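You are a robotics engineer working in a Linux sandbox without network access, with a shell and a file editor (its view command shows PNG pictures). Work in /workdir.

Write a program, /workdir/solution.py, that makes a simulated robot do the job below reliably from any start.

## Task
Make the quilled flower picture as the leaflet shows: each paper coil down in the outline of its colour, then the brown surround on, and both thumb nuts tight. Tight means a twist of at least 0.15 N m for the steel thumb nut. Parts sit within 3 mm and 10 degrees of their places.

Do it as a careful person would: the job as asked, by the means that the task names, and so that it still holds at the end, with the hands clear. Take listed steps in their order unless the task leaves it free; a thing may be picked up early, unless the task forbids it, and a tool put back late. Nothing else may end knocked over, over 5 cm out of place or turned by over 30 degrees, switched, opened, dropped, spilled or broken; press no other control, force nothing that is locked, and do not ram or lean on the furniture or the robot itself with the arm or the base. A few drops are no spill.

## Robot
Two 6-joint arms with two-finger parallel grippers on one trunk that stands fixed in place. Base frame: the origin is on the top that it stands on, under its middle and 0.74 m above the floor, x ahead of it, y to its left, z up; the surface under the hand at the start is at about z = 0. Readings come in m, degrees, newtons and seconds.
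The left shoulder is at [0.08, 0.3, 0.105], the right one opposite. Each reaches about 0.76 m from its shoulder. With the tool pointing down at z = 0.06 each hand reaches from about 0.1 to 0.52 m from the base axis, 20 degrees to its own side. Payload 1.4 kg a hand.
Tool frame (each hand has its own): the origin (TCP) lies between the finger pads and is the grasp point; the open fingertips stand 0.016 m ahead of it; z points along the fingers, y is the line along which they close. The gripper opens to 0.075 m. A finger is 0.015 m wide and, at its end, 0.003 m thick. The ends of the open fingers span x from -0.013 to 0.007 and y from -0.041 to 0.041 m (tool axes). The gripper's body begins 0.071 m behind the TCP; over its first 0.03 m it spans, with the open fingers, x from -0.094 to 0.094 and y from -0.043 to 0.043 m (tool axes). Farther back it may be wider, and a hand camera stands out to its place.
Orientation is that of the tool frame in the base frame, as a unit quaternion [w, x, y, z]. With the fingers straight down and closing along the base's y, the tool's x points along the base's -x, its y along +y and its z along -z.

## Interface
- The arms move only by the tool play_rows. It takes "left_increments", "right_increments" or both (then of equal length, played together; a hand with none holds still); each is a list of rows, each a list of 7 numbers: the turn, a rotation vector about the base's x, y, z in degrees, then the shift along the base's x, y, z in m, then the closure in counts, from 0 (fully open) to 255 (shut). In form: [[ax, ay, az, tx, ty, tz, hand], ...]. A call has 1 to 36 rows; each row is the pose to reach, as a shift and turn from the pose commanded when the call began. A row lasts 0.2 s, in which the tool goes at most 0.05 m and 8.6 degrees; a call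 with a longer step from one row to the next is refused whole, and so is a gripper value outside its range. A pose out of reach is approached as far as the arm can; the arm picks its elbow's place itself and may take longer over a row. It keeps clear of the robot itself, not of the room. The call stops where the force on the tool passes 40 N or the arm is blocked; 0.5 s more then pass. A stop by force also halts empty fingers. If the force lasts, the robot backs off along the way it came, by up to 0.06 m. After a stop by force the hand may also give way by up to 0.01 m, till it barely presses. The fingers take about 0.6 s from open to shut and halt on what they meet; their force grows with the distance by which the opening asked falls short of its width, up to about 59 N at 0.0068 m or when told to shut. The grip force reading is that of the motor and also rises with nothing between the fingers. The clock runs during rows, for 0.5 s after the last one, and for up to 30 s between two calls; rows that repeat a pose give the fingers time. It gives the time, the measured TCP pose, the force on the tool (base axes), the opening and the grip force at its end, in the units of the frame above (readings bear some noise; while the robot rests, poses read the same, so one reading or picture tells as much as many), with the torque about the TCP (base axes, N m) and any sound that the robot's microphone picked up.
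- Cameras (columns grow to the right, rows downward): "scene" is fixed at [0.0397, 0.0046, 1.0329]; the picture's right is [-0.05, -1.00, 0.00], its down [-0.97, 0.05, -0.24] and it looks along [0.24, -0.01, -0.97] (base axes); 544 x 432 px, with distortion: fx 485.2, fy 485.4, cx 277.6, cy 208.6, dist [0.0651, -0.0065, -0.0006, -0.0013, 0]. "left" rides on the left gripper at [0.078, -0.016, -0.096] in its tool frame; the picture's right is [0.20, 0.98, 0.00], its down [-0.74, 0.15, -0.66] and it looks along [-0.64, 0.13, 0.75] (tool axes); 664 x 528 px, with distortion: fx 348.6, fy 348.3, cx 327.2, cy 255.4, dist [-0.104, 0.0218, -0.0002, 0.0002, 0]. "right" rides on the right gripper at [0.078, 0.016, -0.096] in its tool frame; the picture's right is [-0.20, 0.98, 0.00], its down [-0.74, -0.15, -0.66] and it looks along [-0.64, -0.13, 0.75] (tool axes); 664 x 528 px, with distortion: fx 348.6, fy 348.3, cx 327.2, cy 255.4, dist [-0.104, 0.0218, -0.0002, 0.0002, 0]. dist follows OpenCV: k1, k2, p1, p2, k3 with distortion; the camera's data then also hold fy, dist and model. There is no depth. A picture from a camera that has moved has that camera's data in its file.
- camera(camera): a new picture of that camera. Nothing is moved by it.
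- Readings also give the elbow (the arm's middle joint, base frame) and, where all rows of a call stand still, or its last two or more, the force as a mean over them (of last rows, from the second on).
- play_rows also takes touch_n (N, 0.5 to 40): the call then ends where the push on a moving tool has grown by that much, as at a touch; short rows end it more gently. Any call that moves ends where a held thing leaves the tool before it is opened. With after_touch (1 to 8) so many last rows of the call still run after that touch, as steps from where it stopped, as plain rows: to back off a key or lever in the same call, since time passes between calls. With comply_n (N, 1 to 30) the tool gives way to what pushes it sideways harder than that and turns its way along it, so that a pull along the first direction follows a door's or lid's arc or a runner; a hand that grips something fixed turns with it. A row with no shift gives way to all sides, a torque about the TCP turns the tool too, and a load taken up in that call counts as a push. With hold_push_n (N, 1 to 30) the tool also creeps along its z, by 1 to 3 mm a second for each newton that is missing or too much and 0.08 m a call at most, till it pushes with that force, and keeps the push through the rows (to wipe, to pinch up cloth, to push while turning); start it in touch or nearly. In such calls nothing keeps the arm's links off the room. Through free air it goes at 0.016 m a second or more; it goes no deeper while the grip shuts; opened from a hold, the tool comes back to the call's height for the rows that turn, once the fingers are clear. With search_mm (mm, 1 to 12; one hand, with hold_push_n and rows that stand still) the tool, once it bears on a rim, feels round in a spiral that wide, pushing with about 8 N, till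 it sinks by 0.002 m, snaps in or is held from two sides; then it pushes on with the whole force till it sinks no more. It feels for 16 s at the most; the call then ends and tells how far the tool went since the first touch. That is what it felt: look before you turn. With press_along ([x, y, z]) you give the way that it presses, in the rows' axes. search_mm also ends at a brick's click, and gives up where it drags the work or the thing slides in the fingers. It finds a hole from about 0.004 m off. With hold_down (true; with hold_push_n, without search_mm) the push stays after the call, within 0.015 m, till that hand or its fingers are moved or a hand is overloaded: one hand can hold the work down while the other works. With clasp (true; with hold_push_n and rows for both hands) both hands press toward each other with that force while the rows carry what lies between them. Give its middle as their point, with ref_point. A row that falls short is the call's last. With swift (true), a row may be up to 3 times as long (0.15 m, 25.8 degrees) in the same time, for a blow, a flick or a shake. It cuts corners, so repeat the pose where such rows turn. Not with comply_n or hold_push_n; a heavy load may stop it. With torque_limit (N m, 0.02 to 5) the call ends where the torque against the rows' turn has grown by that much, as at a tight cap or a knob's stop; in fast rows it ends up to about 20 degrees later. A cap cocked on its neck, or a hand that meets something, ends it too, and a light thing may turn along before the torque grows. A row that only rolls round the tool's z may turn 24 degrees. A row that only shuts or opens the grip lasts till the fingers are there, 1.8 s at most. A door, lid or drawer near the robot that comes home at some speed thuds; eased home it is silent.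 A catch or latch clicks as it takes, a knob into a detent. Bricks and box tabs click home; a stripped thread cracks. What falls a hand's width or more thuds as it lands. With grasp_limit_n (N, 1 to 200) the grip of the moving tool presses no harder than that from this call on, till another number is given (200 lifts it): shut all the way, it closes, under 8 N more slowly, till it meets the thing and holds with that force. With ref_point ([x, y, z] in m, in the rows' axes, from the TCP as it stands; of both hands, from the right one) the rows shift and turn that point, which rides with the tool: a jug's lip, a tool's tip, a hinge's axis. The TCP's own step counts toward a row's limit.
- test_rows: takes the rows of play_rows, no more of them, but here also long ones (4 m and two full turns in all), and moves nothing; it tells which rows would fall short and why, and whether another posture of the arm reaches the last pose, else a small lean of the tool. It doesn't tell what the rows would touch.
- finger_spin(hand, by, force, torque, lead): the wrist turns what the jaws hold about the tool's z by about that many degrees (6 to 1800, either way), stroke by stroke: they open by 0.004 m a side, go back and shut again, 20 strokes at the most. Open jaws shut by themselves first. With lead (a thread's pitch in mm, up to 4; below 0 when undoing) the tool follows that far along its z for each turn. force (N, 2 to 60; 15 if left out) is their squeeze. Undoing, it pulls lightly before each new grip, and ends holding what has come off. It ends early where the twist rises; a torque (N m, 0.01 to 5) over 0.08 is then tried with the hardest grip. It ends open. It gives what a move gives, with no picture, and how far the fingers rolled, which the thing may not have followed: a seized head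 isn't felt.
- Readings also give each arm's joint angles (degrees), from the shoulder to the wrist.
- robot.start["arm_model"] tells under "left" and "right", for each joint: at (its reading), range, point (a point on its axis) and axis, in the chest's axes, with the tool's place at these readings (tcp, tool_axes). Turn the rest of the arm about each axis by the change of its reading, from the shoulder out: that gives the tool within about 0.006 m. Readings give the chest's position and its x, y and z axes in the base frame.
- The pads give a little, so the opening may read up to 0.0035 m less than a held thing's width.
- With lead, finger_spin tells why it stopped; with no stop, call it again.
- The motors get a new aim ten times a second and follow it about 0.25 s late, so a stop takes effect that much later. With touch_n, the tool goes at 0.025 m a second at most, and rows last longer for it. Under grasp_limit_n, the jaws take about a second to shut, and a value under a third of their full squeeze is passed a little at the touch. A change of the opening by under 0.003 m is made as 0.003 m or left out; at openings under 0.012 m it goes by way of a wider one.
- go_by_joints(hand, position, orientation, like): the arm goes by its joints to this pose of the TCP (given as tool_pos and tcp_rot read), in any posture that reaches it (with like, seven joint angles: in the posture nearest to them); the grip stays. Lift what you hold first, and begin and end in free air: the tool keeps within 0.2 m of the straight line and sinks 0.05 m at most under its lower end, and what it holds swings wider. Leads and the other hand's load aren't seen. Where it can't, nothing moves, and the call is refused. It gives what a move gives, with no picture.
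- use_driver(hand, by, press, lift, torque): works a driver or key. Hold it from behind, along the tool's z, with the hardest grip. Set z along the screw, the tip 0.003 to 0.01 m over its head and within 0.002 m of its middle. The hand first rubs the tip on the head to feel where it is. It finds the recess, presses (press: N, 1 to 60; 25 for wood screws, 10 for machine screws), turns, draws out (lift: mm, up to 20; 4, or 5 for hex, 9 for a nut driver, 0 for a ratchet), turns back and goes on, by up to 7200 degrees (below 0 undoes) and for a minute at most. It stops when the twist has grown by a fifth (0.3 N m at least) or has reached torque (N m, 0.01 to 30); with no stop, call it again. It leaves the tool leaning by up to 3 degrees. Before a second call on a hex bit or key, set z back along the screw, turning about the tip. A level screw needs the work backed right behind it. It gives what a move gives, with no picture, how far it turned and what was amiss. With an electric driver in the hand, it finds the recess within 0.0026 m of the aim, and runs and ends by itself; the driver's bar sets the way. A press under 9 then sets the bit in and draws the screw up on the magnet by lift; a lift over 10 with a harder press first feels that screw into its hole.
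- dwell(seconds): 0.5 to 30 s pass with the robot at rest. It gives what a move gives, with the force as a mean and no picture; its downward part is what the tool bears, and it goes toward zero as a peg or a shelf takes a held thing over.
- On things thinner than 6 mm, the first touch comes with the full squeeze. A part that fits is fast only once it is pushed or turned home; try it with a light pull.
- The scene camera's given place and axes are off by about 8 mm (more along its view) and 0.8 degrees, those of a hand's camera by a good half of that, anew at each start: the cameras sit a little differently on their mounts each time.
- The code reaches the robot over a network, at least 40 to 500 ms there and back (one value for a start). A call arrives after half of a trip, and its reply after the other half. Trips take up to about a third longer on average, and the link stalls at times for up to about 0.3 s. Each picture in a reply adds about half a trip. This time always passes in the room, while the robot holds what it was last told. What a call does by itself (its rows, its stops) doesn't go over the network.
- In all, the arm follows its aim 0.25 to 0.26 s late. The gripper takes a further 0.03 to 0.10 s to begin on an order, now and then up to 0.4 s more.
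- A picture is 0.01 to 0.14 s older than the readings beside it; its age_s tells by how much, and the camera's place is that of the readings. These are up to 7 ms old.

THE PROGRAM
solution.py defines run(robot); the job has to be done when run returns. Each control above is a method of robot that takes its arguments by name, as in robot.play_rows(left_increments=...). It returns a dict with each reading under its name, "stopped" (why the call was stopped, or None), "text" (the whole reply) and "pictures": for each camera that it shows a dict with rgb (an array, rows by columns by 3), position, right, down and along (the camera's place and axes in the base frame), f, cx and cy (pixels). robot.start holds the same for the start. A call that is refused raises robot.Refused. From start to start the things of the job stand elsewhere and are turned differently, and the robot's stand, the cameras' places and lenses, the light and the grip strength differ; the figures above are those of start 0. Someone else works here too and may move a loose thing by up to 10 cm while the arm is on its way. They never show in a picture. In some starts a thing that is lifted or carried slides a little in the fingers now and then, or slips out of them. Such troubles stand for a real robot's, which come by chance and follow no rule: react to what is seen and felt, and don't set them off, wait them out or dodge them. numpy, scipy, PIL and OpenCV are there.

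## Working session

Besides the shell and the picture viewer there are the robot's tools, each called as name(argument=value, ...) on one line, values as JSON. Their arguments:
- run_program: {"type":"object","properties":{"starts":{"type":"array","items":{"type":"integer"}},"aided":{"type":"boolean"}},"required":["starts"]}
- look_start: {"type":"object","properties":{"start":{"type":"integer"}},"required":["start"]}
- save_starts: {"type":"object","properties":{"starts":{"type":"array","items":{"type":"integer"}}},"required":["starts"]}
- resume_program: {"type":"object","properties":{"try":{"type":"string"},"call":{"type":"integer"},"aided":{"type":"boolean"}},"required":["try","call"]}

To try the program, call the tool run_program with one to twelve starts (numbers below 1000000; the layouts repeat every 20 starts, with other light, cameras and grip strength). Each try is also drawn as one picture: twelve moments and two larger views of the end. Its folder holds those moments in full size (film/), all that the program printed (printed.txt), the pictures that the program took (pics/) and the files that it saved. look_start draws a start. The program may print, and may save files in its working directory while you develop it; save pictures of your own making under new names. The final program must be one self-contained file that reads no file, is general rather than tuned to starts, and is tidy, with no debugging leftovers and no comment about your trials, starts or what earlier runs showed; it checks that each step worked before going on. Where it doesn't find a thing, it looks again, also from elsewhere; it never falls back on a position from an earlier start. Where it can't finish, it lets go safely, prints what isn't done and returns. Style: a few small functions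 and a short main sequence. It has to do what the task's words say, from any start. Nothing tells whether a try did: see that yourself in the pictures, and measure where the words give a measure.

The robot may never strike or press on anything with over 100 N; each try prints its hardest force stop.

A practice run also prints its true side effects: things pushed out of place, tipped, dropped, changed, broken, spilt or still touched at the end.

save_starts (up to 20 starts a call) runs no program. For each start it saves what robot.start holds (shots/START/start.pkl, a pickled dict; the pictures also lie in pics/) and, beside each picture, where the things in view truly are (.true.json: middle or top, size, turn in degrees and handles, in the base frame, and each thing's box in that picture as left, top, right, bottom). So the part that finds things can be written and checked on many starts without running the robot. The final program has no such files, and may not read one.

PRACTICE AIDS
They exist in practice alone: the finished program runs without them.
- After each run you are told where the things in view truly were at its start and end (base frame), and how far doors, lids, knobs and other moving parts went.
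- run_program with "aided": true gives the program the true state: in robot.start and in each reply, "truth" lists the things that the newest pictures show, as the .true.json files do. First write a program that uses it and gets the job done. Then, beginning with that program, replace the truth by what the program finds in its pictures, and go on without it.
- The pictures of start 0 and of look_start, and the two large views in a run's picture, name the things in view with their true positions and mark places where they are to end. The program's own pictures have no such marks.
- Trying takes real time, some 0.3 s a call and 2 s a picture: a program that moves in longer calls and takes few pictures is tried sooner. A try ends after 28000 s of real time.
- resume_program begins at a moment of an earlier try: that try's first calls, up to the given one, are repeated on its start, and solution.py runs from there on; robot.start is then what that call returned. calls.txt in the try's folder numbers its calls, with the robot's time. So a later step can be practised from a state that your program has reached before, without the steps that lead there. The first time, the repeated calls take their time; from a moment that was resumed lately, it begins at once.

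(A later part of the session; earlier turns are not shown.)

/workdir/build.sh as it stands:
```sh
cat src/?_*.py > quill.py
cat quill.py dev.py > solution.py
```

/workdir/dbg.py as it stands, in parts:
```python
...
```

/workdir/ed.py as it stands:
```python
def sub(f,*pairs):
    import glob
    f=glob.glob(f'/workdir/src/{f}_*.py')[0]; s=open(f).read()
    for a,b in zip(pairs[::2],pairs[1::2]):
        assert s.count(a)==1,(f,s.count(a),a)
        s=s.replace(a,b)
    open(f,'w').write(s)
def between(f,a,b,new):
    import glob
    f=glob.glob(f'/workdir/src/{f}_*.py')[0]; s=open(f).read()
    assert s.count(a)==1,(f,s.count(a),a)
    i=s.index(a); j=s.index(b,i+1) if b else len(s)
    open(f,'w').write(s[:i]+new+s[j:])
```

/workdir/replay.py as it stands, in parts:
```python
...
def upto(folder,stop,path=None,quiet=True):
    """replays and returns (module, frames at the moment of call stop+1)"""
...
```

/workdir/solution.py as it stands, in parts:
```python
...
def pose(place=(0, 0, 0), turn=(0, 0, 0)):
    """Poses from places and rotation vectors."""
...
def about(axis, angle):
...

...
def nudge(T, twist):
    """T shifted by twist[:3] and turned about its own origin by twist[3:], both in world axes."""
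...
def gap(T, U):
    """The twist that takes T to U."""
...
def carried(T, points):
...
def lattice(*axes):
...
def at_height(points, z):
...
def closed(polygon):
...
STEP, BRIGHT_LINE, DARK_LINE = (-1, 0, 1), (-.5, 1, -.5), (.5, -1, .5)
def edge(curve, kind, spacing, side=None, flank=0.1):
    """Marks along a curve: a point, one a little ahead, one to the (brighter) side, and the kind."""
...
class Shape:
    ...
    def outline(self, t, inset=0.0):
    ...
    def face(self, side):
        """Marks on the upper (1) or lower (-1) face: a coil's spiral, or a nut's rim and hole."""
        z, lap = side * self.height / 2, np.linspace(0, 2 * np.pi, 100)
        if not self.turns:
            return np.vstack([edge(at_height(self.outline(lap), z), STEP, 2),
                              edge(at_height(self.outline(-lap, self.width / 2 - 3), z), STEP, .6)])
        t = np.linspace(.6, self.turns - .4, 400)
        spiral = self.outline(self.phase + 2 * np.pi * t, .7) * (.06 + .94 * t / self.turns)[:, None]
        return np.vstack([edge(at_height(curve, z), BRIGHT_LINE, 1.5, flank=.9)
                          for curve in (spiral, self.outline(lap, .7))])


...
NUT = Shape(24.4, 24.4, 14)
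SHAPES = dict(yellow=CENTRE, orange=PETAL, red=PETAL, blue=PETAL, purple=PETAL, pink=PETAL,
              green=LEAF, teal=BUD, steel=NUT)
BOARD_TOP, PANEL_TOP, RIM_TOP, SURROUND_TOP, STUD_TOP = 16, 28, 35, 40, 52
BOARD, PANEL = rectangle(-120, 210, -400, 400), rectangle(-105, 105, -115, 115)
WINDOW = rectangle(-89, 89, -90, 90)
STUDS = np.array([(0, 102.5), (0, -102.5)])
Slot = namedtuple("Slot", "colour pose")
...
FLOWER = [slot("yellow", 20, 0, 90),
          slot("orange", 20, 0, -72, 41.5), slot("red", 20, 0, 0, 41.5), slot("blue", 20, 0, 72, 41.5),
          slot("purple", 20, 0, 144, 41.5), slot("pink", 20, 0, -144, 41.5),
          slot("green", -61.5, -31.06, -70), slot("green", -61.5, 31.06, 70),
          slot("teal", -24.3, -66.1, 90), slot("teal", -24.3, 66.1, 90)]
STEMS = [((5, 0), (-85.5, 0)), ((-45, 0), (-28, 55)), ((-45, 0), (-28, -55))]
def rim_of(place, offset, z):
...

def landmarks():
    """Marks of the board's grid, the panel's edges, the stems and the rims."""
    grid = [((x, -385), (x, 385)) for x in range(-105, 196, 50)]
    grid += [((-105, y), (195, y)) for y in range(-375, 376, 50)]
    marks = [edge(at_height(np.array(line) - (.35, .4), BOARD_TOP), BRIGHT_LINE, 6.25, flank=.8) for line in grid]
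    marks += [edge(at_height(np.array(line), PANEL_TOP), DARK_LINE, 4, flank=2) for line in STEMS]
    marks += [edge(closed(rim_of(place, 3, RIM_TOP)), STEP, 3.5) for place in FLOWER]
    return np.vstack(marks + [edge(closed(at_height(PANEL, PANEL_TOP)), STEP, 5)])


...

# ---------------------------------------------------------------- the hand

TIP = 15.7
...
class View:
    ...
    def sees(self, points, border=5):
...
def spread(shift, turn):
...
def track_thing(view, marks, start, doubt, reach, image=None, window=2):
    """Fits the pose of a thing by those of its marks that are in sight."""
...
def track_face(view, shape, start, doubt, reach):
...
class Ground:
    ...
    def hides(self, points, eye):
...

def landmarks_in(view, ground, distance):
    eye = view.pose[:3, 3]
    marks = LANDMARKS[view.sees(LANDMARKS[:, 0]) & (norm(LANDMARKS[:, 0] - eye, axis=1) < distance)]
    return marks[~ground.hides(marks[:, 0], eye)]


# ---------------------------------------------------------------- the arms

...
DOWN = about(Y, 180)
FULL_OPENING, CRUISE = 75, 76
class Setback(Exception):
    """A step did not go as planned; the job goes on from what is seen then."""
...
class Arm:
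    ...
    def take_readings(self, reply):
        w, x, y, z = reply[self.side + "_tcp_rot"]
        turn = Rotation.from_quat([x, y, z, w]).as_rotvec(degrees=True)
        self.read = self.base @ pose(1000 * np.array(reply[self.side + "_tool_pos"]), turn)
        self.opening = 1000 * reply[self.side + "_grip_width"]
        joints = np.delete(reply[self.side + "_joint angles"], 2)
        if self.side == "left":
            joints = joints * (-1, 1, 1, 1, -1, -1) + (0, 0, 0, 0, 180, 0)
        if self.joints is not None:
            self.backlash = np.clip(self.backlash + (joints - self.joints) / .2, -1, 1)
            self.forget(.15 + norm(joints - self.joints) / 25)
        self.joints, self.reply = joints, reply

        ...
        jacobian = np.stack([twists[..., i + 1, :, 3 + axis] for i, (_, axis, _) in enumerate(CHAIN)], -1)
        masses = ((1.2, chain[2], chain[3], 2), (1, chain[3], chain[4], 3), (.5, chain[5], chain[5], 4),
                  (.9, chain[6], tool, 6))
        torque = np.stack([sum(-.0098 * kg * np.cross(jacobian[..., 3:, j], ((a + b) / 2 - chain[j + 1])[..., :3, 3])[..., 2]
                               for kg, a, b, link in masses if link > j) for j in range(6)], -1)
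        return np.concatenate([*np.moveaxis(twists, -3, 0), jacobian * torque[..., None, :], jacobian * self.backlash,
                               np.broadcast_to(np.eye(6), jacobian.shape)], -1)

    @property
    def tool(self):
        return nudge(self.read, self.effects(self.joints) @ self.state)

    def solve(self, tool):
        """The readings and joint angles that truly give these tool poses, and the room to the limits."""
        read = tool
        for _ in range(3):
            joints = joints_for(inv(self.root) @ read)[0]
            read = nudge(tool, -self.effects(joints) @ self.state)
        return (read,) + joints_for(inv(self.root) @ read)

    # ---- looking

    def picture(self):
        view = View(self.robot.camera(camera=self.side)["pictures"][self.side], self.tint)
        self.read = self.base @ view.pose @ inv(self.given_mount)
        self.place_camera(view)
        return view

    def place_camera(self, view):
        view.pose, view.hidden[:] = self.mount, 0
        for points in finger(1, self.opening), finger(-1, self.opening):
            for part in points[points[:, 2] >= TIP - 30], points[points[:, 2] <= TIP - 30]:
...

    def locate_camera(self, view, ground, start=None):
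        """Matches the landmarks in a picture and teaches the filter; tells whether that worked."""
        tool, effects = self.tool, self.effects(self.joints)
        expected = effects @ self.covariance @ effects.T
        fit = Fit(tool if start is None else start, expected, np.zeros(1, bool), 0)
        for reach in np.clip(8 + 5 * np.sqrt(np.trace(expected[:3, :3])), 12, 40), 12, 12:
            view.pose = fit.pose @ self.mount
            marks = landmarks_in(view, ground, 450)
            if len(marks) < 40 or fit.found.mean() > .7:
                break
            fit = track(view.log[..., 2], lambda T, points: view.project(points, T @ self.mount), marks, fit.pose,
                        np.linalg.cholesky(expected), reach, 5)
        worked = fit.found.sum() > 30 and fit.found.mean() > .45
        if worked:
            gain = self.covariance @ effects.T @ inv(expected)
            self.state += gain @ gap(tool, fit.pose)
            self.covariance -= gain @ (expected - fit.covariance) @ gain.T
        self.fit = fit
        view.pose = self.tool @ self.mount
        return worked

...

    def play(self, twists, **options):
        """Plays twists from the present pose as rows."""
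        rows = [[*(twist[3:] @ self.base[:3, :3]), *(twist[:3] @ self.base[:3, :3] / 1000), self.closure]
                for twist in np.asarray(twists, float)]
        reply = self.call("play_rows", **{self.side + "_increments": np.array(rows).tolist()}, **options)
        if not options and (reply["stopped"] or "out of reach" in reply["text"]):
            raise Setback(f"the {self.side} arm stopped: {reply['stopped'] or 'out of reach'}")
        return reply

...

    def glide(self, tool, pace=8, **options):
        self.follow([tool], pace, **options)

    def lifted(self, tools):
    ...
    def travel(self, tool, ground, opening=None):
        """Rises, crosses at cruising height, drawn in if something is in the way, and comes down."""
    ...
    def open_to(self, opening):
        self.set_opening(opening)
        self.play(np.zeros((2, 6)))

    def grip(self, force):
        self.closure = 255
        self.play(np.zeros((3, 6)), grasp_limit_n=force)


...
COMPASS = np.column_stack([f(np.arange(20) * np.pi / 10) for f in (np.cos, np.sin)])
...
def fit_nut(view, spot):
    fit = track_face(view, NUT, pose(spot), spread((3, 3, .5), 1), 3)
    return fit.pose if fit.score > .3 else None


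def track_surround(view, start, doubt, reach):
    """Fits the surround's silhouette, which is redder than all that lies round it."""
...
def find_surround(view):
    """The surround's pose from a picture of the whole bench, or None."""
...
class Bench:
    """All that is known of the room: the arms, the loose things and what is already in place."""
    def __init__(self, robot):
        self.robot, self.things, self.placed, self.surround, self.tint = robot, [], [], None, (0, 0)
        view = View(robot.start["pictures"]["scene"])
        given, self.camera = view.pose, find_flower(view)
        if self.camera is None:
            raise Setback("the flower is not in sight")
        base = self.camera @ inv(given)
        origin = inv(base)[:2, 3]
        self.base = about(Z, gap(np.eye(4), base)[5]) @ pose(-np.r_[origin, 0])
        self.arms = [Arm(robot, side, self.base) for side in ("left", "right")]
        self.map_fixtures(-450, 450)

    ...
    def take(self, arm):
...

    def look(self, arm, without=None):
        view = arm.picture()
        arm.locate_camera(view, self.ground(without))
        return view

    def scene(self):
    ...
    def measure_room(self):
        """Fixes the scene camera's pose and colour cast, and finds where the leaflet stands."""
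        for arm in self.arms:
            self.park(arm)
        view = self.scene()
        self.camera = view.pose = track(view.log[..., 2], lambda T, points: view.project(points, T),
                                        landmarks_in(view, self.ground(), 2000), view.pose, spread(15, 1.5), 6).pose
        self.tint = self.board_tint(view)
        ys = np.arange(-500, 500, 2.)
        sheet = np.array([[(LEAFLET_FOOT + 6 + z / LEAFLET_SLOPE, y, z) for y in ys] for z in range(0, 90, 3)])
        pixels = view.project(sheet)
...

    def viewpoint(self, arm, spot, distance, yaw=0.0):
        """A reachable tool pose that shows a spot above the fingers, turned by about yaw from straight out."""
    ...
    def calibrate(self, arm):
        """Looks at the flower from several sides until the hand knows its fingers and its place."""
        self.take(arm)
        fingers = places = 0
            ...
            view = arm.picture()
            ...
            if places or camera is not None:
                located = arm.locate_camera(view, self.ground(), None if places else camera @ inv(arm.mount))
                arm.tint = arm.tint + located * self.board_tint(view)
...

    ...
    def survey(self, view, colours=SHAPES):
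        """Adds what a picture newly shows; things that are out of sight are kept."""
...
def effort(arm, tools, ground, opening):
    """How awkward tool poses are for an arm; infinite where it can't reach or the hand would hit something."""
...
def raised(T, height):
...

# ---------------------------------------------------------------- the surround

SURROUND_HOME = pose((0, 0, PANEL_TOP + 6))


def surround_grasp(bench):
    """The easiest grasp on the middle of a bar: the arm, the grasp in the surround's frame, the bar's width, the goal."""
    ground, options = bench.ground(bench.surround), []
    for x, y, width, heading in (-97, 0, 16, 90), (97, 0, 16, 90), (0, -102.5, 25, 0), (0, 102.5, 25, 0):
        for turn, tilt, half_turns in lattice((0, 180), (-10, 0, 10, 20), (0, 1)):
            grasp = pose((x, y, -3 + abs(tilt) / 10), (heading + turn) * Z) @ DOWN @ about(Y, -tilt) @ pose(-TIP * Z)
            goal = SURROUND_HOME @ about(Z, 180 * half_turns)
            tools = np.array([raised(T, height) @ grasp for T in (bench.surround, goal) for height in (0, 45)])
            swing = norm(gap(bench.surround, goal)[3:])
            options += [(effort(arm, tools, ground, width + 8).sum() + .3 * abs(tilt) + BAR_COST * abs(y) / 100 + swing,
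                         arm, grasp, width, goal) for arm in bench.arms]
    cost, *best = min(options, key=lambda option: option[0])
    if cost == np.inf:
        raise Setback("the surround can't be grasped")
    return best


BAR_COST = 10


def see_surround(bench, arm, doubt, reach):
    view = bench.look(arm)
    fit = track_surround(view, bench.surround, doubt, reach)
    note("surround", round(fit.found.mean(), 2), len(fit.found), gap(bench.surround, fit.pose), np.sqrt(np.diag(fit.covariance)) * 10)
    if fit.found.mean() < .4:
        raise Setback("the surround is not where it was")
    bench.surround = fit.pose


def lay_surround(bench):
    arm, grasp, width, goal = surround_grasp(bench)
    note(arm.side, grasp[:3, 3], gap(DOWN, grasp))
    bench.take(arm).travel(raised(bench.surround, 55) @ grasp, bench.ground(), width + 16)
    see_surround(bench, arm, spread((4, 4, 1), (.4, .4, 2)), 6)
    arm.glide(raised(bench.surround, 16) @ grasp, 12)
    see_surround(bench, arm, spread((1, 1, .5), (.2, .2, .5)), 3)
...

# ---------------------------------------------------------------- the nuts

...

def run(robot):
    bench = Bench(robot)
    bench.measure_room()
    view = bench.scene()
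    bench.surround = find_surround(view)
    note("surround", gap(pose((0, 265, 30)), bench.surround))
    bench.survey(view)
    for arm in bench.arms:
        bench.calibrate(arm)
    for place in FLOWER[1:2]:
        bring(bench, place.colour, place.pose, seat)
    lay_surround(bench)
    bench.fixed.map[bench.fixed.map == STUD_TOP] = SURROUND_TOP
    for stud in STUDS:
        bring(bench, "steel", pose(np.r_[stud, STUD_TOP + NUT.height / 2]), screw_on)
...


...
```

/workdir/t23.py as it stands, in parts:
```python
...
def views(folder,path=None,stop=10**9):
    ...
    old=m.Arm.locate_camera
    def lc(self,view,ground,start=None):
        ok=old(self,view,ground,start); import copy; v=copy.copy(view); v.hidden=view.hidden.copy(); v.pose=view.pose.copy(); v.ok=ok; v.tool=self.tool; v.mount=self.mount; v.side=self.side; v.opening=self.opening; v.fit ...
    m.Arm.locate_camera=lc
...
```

View /workdir/v/a.png

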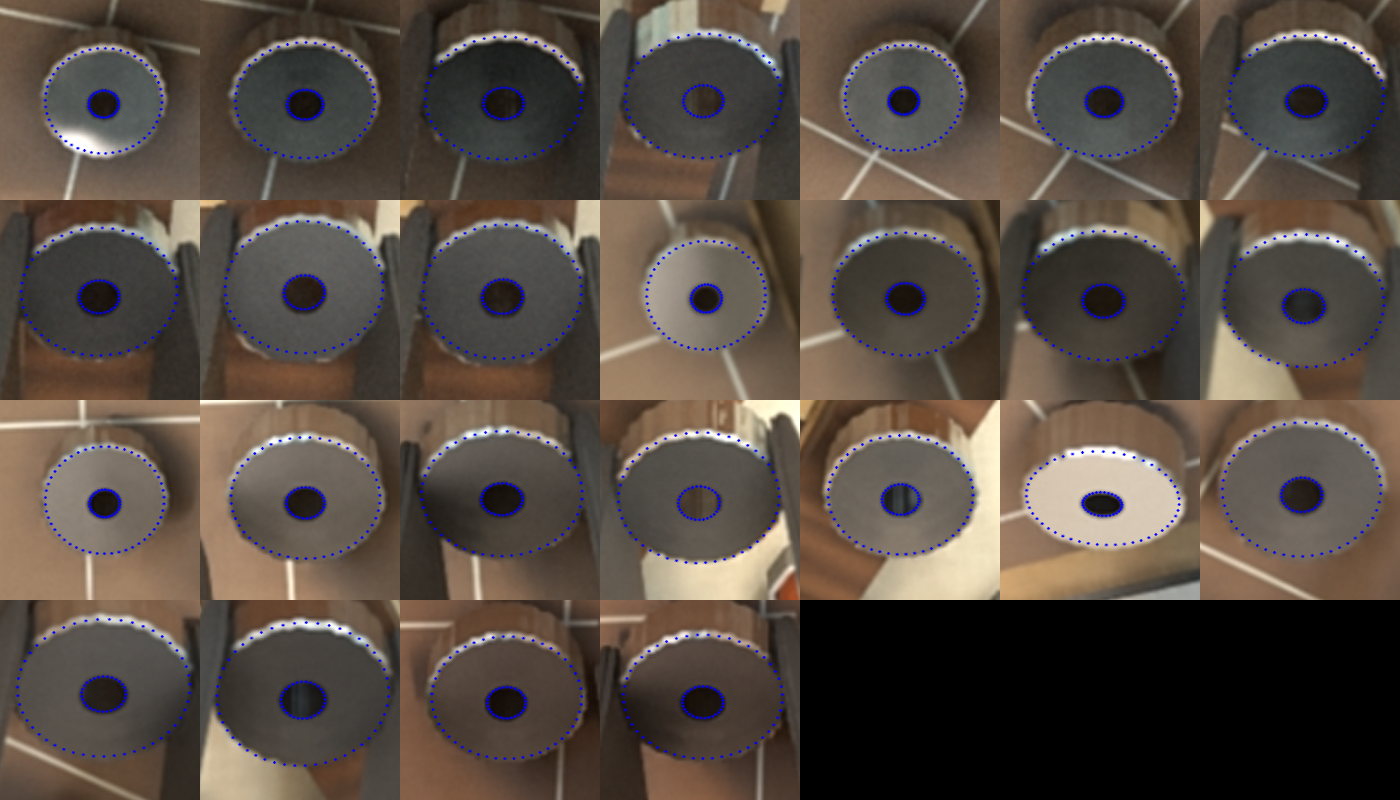

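```bash
cd /workdir && cp -r src src_v1 && cat > e2.py <<'EOF'
from ed import *
sub('a',"STUDS = np.array([(0, 102.5), (0, -102.5)])","STUDS = np.array([(0, 103.), (0, -103.)])",
'''        """Marks on the upper (1) or lower (-1) face: a coil's spiral, or a nut's rim and hole."""''',
'''        """Marks on the upper (1) or lower (-1) face: a coil's spiral or a nut's hole."""''',
'''            return np.vstack([edge(at_height(self.outline(lap), z), STEP, 2),
                              edge(at_height(self.outline(-lap, self.width / 2 - 3), z), STEP, .6)])
''','''            return edge(at_height(self.outline(-lap, self.width / 2 - 3), z), STEP, .5)
''')
between('a','def landmarks():','# ---------------------------------------------------------------- the hand','''GRID = [((x, -385), (x, 385)) for x in range(-105, 196, 50)] + [((-105, y), (195, y)) for y in range(-375, 376, 50)]
GRID_MARKS = np.vstack([edge(at_height(np.array(line) - .4, BOARD_TOP), BRIGHT_LINE, 6.25, flank=.8) for line in GRID])
PANEL_MARKS = np.vstack([edge(closed(at_height(PANEL, PANEL_TOP)), STEP, 5)]
                        + [edge(at_height(np.array(line), PANEL_TOP), DARK_LINE, 4, flank=2) for line in STEMS]
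                        + [edge(closed(rim_of(place, 3, RIM_TOP)), STEP, 3.5) for place in FLOWER])


''')
between('c','def landmarks_in(','# ---------------------------------------------------------------- the arms','''def in_sight(marks, view, ground, distance):
    eye = view.pose[:3, 3]
    marks = marks[view.sees(marks[:, 0]) & (norm(marks[:, 0] - eye, axis=1) < distance)]
    return marks[~ground.hides(marks[:, 0], eye)]


''')
sub('c',"def locate_camera(self, view, ground, start=None):","def locate_camera(self, view, landmarks, ground, start=None):",
"marks = landmarks_in(view, ground, 450)","marks = in_sight(landmarks, view, ground, 450)",
'''        self.read = self.base @ pose(1000 * np.array(reply[self.side + "_tool_pos"]), turn)
''','''        self.aim = self.read = self.base @ pose(1000 * np.array(reply[self.side + "_tool_pos"]), turn)
''',
"        self.fit = fit\n","")
between('c','    def play(self, twists','    def glide(','''    def play(self, reads, **options):
        """Plays rows toward these readings. Friction leaves the tool off its aim, which is only partly made up."""
        twists, axes = gap(self.aim, np.array(reads)), self.base[:3, :3]
        rows = np.column_stack([twists[:, 3:] @ axes, twists[:, :3] @ axes / 1000, np.full(len(reads), self.closure)])
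        reply = self.call("play_rows", **{self.side + "_increments": rows.tolist()}, **options)
        if "hold_push_n" in options:
            return
        if reply["stopped"] or "out of reach" in reply["text"]:
            raise Setback(f"the {self.side} arm stopped: {reply['stopped'] or 'out of reach'}")
        self.aim = nudge(reads[-1], .3 * gap(reads[-1], self.read))

    def follow(self, path, pace):
        """Goes through tool poses in straight legs of at most pace mm a row."""
        rows, self.parked = [self.aim], False
        for read, step in zip(self.solve(np.array(path))[0], np.broadcast_to(pace, len(path))):
            twist = gap(rows[-1], read)
            count = int(max(norm(twist[:3]) / step, norm(twist[3:]) / 7.5)) + 1
            rows.extend(nudge(rows[-1], np.outer(np.arange(1, count + 1) / count, twist)))
        for part in np.array_split(np.array(rows[1:] + rows[-1:]), (len(rows) + 21) // 22):
            self.play(part)

''')
sub('c','''    def glide(self, tool, pace=8, **options):
        self.follow([tool], pace, **options)
''','''    def glide(self, tool, pace=8):
        self.follow([tool], pace)
''',"self.play(np.zeros((2, 6)))","self.play([self.aim] * 2)","self.play(np.zeros((3, 6)), grasp_limit_n=force)","self.play([self.aim] * 3, grasp_limit_n=force)")
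sub('d',"track_face(view, NUT, pose(spot), spread((3, 3, .5), 1), 3)","track_face(view, NUT, pose(spot), spread((3, 3, 0), 0), 3)")
sub('e','''        self.robot, self.things, self.placed, self.surround, self.tint = robot, [], [], None, (0, 0)
''','''        self.robot, self.things, self.placed, self.surround, self.tint = robot, [], [], None, (0, 0)
        self.panel = pose()
''',
'''    def look(self, arm, without=None):
        view = arm.picture()
        arm.locate_camera(view, self.ground(without))
        return view
''','''    @property
    def landmarks(self):
        marks = PANEL_MARKS.copy()
        marks[:, :3] = carried(self.panel, marks[:, :3])
        return np.vstack([GRID_MARKS, marks])

    def look(self, arm, without=None):
        """A picture that updates the hand's pose and that of the panel, which has some play in its holder."""
        view, ground = arm.picture(), self.ground(without)
        arm.locate_camera(view, self.landmarks, ground)
        fit = track_thing(view, in_sight(PANEL_MARKS, view, ground, 220), self.panel,
                          spread((.5, .5, 0), (0, 0, .3)), 2, view.log[..., 2], 3)
        if fit.found.sum() > 50 and fit.found.mean() > .6:
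            self.panel = fit.pose
        return view
''',
"landmarks_in(view, self.ground(), 2000), view.pose, spread(15, 1.5), 6).pose","in_sight(self.landmarks, view, self.ground(), 2000), view.pose,\n                                        spread(15, 1.5), 6).pose",
"located = arm.locate_camera(view, self.ground(), None if places else camera @ inv(arm.mount))","start = None if places else camera @ inv(arm.mount)\n                located = arm.locate_camera(view, self.landmarks, self.ground(), start)")
between('g','# ---------------------------------------------------------------- the surround','# ---------------------------------------------------------------- the nuts','''# ---------------------------------------------------------------- the surround

HOME = pose((0, 0, PANEL_TOP + 6))
HOLES, BAR_WIDTH = at_height(STUDS, 0), 25
STAGES = ((28, 37), (17, 28), (17, 17), (7, 15), (6, 6), (0, 0))


def surround_grasp(bench):
    """The easiest grasp across a hole: the arm, the surround turned so that it is the first hole, grasp and home."""
    ground, options = bench.ground(bench.surround), []
    for turn, heading, tilt, end in lattice((0, 180), (0, 180), (-10, 0, 10, 20), (0, 180)):
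        start, home = bench.surround @ about(Z, turn), HOME @ about(Z, end)
        grasp = pose(HOLES[0] + (abs(tilt) / 10 - 3) * Z, heading * Z) @ DOWN @ about(Y, -tilt) @ pose(-TIP * Z)
        tools = np.array([raised(T, height) @ grasp for T in (start, home) for height in (0, 45)])
        cost = .3 * abs(tilt) + norm(gap(start, home)[3:])
        options += [(cost + effort(arm, tools, ground, BAR_WIDTH + 8).sum(), arm, start, grasp, home)
                    for arm in bench.arms]
    cost, *best = min(options, key=lambda option: option[0])
    if cost == np.inf:
        raise Setback("the surround can't be grasped")
    return best


def see_surround(bench, arm, doubt, reach):
    fit = track_surround(bench.look(arm), bench.surround, doubt, reach)
    note("surround", round(fit.found.mean(), 2), len(fit.found), gap(bench.surround, fit.pose), np.sqrt(np.diag(fit.covariance)) * 10)
    if fit.found.mean() < .4:
        raise Setback("the surround is not where it was")
    bench.surround = fit.pose


def hung(home, near, far):
    """The surround with the hole in the hand and the other hole so far above their places."""
    return home @ pose((near + far) / 2 * Z, np.degrees((near - far) / np.ptp(STUDS[:, 1])) * X)


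def surround_in_hand(bench, arm, held):
    """Looks how the surround hangs; it can slide along the jaws and swing about them."""
    bench.surround = arm.tool @ held
    view, doubt = bench.look(arm), spread((1, .2, .3), (1.5, .7, .15))
    doubt[:3, 3:] = np.radians(np.cross(doubt[3:, 3:], held[:3, 3] - carried(held, HOLES)[0])).T
    view.pose = arm.mount
    fit = track_surround(view, held, doubt, 5)
    note("  in hand", round(fit.found.mean(), 2), len(fit.found), gap(held @ pose(HOLES[0]), fit.pose @ pose(HOLES[0])), np.sqrt(np.diag(fit.covariance)) * 10)
    bench.surround = arm.tool @ fit.pose
    return fit.pose


def lay_surround(bench):
    arm, bench.surround, grasp, home = surround_grasp(bench)
    note(arm.side, grasp[:3, 3], gap(DOWN, grasp))
    bench.take(arm).travel(bench.viewpoint(arm, bench.surround[:3, 3], 150), bench.ground(), FULL_OPENING)
    see_surround(bench, arm, spread((4, 4, 1), (.4, .4, 2)), 6)
    arm.travel(raised(bench.surround, 20) @ grasp, bench.ground(), BAR_WIDTH + 14)
    see_surround(bench, arm, spread((1, 1, .3), (.1, .1, .3)), 3)
    arm.glide(bench.surround @ grasp, 6)
    see_surround(bench, arm, spread((.5, .5, .2), (.1, .1, .2)), 3)
    arm.grip(200)
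    held = pose((inv(grasp) - inv(arm.tool) @ bench.surround)[1, 3] * Y) @ inv(arm.tool) @ bench.surround
    note("opening", arm.opening)
    arm.glide(hung(bench.surround, 38, 42) @ inv(held), 8)
    held = surround_in_hand(bench, arm, held)
    arm.glide(hung(home, 34, 40) @ inv(held), 15)
    stage = misses = 0
    held = surround_in_hand(bench, arm, held)
    for _ in range(24):
        goal = hung(bench.panel @ home, *STAGES[stage])
        if misses:
            arm.follow([pose(np.r_[2 * way, 0]) @ goal @ inv(held) for way in COMPASS[::2]] + [goal @ inv(held)], 4)
        else:
            arm.glide(goal @ inv(held), 4)
        held = surround_in_hand(bench, arm, held)
        off = carried(bench.surround, HOLES) - carried(hung(bench.panel @ home, *STAGES[stage]), HOLES)
        note("  stage", stage, misses, off[0], off[1], arm.reply[arm.side + "_ft_force"], gap(pose(), bench.panel)[[0, 1, 5]])
        bench.scene()
        if off[:, 2].max() > 3:
            misses += 1
            if misses == 3:
                stage, misses = max(stage - 1, 0), 0
        elif stage or np.abs(off[:, :2]).max() < .8:
            stage, misses = stage + 1, 0
            if stage == len(STAGES):
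                break
    arm.open_to(BAR_WIDTH + 8)
    arm.glide(raised(arm.tool, 45))
    arm.travel(bench.viewpoint(arm, home[:3, 3], 150), bench.ground(), FULL_OPENING)
    see_surround(bench, arm, spread((2, 2, 3), (1, 1, 1)), 6)
    note("  laid", gap(bench.panel @ home, bench.surround))


''')
between('g','def run(robot):',None,'''def run(robot):
    bench = Bench(robot)
    bench.measure_room()
    view = bench.scene()
    bench.surround = find_surround(view)
    note("surround", gap(pose((0, 265, 30)), bench.surround))
    bench.survey(view)
    for arm in bench.arms:
        bench.calibrate(arm)
    for place in FLOWER[6], FLOWER[8]:
        bring(bench, place.colour, place.pose, seat)
    lay_surround(bench)
    checkpoint(bench)
''')
EOF
python e2.py
cat > dev.py <<'EOF'


# ======== development wrapper
import pickle as _pickle, time as _time, traceback as _tb, builtins as _bi, zlib as _zlib, base64 as _b64, io as _io
_run = run
STATE = None


class _Proxy:
    def __init__(self, robot):
        self._r, self.start, self.Refused = robot, robot.start, robot.Refused
        self.log = [("start", {}, self._strip(robot.start))]

    def _strip(self, r):
        r = dict(r)
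        if r.get("pictures"):
            r["pictures"] = {k: {a: b for a, b in p.items() if a != "rgb"} for k, p in r["pictures"].items()}
        return r

    def __getattr__(self, name):
        def call(**kw):
            try:
                r = getattr(self._r, name)(**kw)
            except self.Refused as e:
                self.log.append((name, kw, str(e)))
                raise
            self.log.append((name, kw, self._strip(r)))
            return r
        return call


def print(*words):
    _bi.print(f"[{len(_P.log) - 1}]", *[np.round(w, 1) if isinstance(w, np.ndarray) else round(w, 2) if isinstance(w, float) else w for w in words])


note = print


def _plain(o):
    if isinstance(o, (Bench, Arm, Thing, Ground)):
        return ("@", type(o).__name__, {k: _plain(v) for k, v in vars(o).items() if k not in ("robot", "shape", "reply")})
    return [_plain(v) for v in o] if isinstance(o, list) else o


def _live(o, robot):
    if isinstance(o, tuple) and len(o) == 3 and isinstance(o[0], str) and o[0] == "@":
        x = object.__new__(globals()[o[1]])
        vars(x).update({k: _live(v, robot) for k, v in o[2].items()}, robot=robot, reply=robot.start)
        if o[1] == "Thing":
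            x.shape = SHAPES[x.colour]
        return x
    return [_live(v, robot) for v in o] if isinstance(o, list) else o


def checkpoint(bench):
    if type(_P._r).__name__ != "Replay":
        open(f"ckpt_{len(_P.log) - 1}.txt", "w").write(_b64.b64encode(_zlib.compress(_pickle.dumps(_plain(bench)))).decode())


def restored(robot):
    return _live(_pickle.loads(_zlib.decompress(_b64.b64decode(STATE))), robot)


def _checked(f):
    def g(bench, *a):
        checkpoint(bench)
        return f(bench, *a)
    return g


bring, lay_surround = _checked(bring), _checked(lay_surround)


def run(robot):
    global _P
    np.set_printoptions(suppress=True, linewidth=200)
    _P = _Proxy(robot)
    t0 = _time.process_time()
    try:
        _run(_P) if STATE is None else resume(restored(_P))
    except Exception:
        _bi.print(_tb.format_exc())
    finally:
        print("cpu", round(_time.process_time() - t0), "robot time", [r["time"] for _, _, r in _P.log if isinstance(r, dict) and "time" in r][-1])
        if type(robot).__name__ != "Replay":
            _pickle.dump(_P.log, open("log.pkl", "wb"))
EOF
cat > mk.sh <<'EOF'
# mk.sh experiment.py checkpoint.txt
sh build.sh; (cat $1; echo; echo "STATE = '$(cat $2)'") >> solution.py
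EOF
sed -i 's/def lc(self,view,ground,start=None):/def lc(self,view,*a):/; s/ok=old(self,view,ground,start)/ok=old(self,view,*a)/; s/ v.fit=self.fit;//' t23.py
sh build.sh && python -c "
from replay import *
m,f=upto('runs/009_start2',30,'solution.py',quiet=False)" | tail
```

```text
  File "/workdir/solution.py", line 359, in track_thing
    seen = view.sees(carried(start, marks[:, 0]))
  File "/workdir/solution.py", line 264, in sees
    return inside & (sample(self.hidden, pixels) == 0)
                     ~~~~~~^^^^^^^^^^^^^^^^^^^^^
  File "/workdir/solution.py", line 215, in sample
    flat = np.ascontiguousarray(pixels, np.float32).reshape(-1, pixels.shape[-2], 2)
ValueError: cannot reshape array of size 0 into shape (0,2)

[25] cpu 3 robot time 62.6
```

```bash
cd /workdir && python - <<'EOF'
from ed import *
sub('b','''    flat = np.ascontiguousarray(pixels, np.float32).reshape(-1, pixels.shape[-2], 2)
    found''','''    if not pixels.size:
        return np.zeros(pixels.shape[:-1] + image.shape[2:])
    flat = np.ascontiguousarray(pixels, np.float32).reshape(-1, pixels.shape[-2], 2)
    found''')
EOF
sh build.sh && python -c "
from replay import *
m,f=upto('runs/009_start2',36,'solution.py',quiet=False); print(m.gap(m.pose(),f['run']['bench'].panel) if f else None)" | tail
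```

```text
[4] surround [ 0.5 -0.2  0.6  0.7  0.3  0.3]
DIVERGED at 29 play_rows camera
[28] cpu 4 robot time 67.7
[0. 0. 0. 0. 0. 0.]
```

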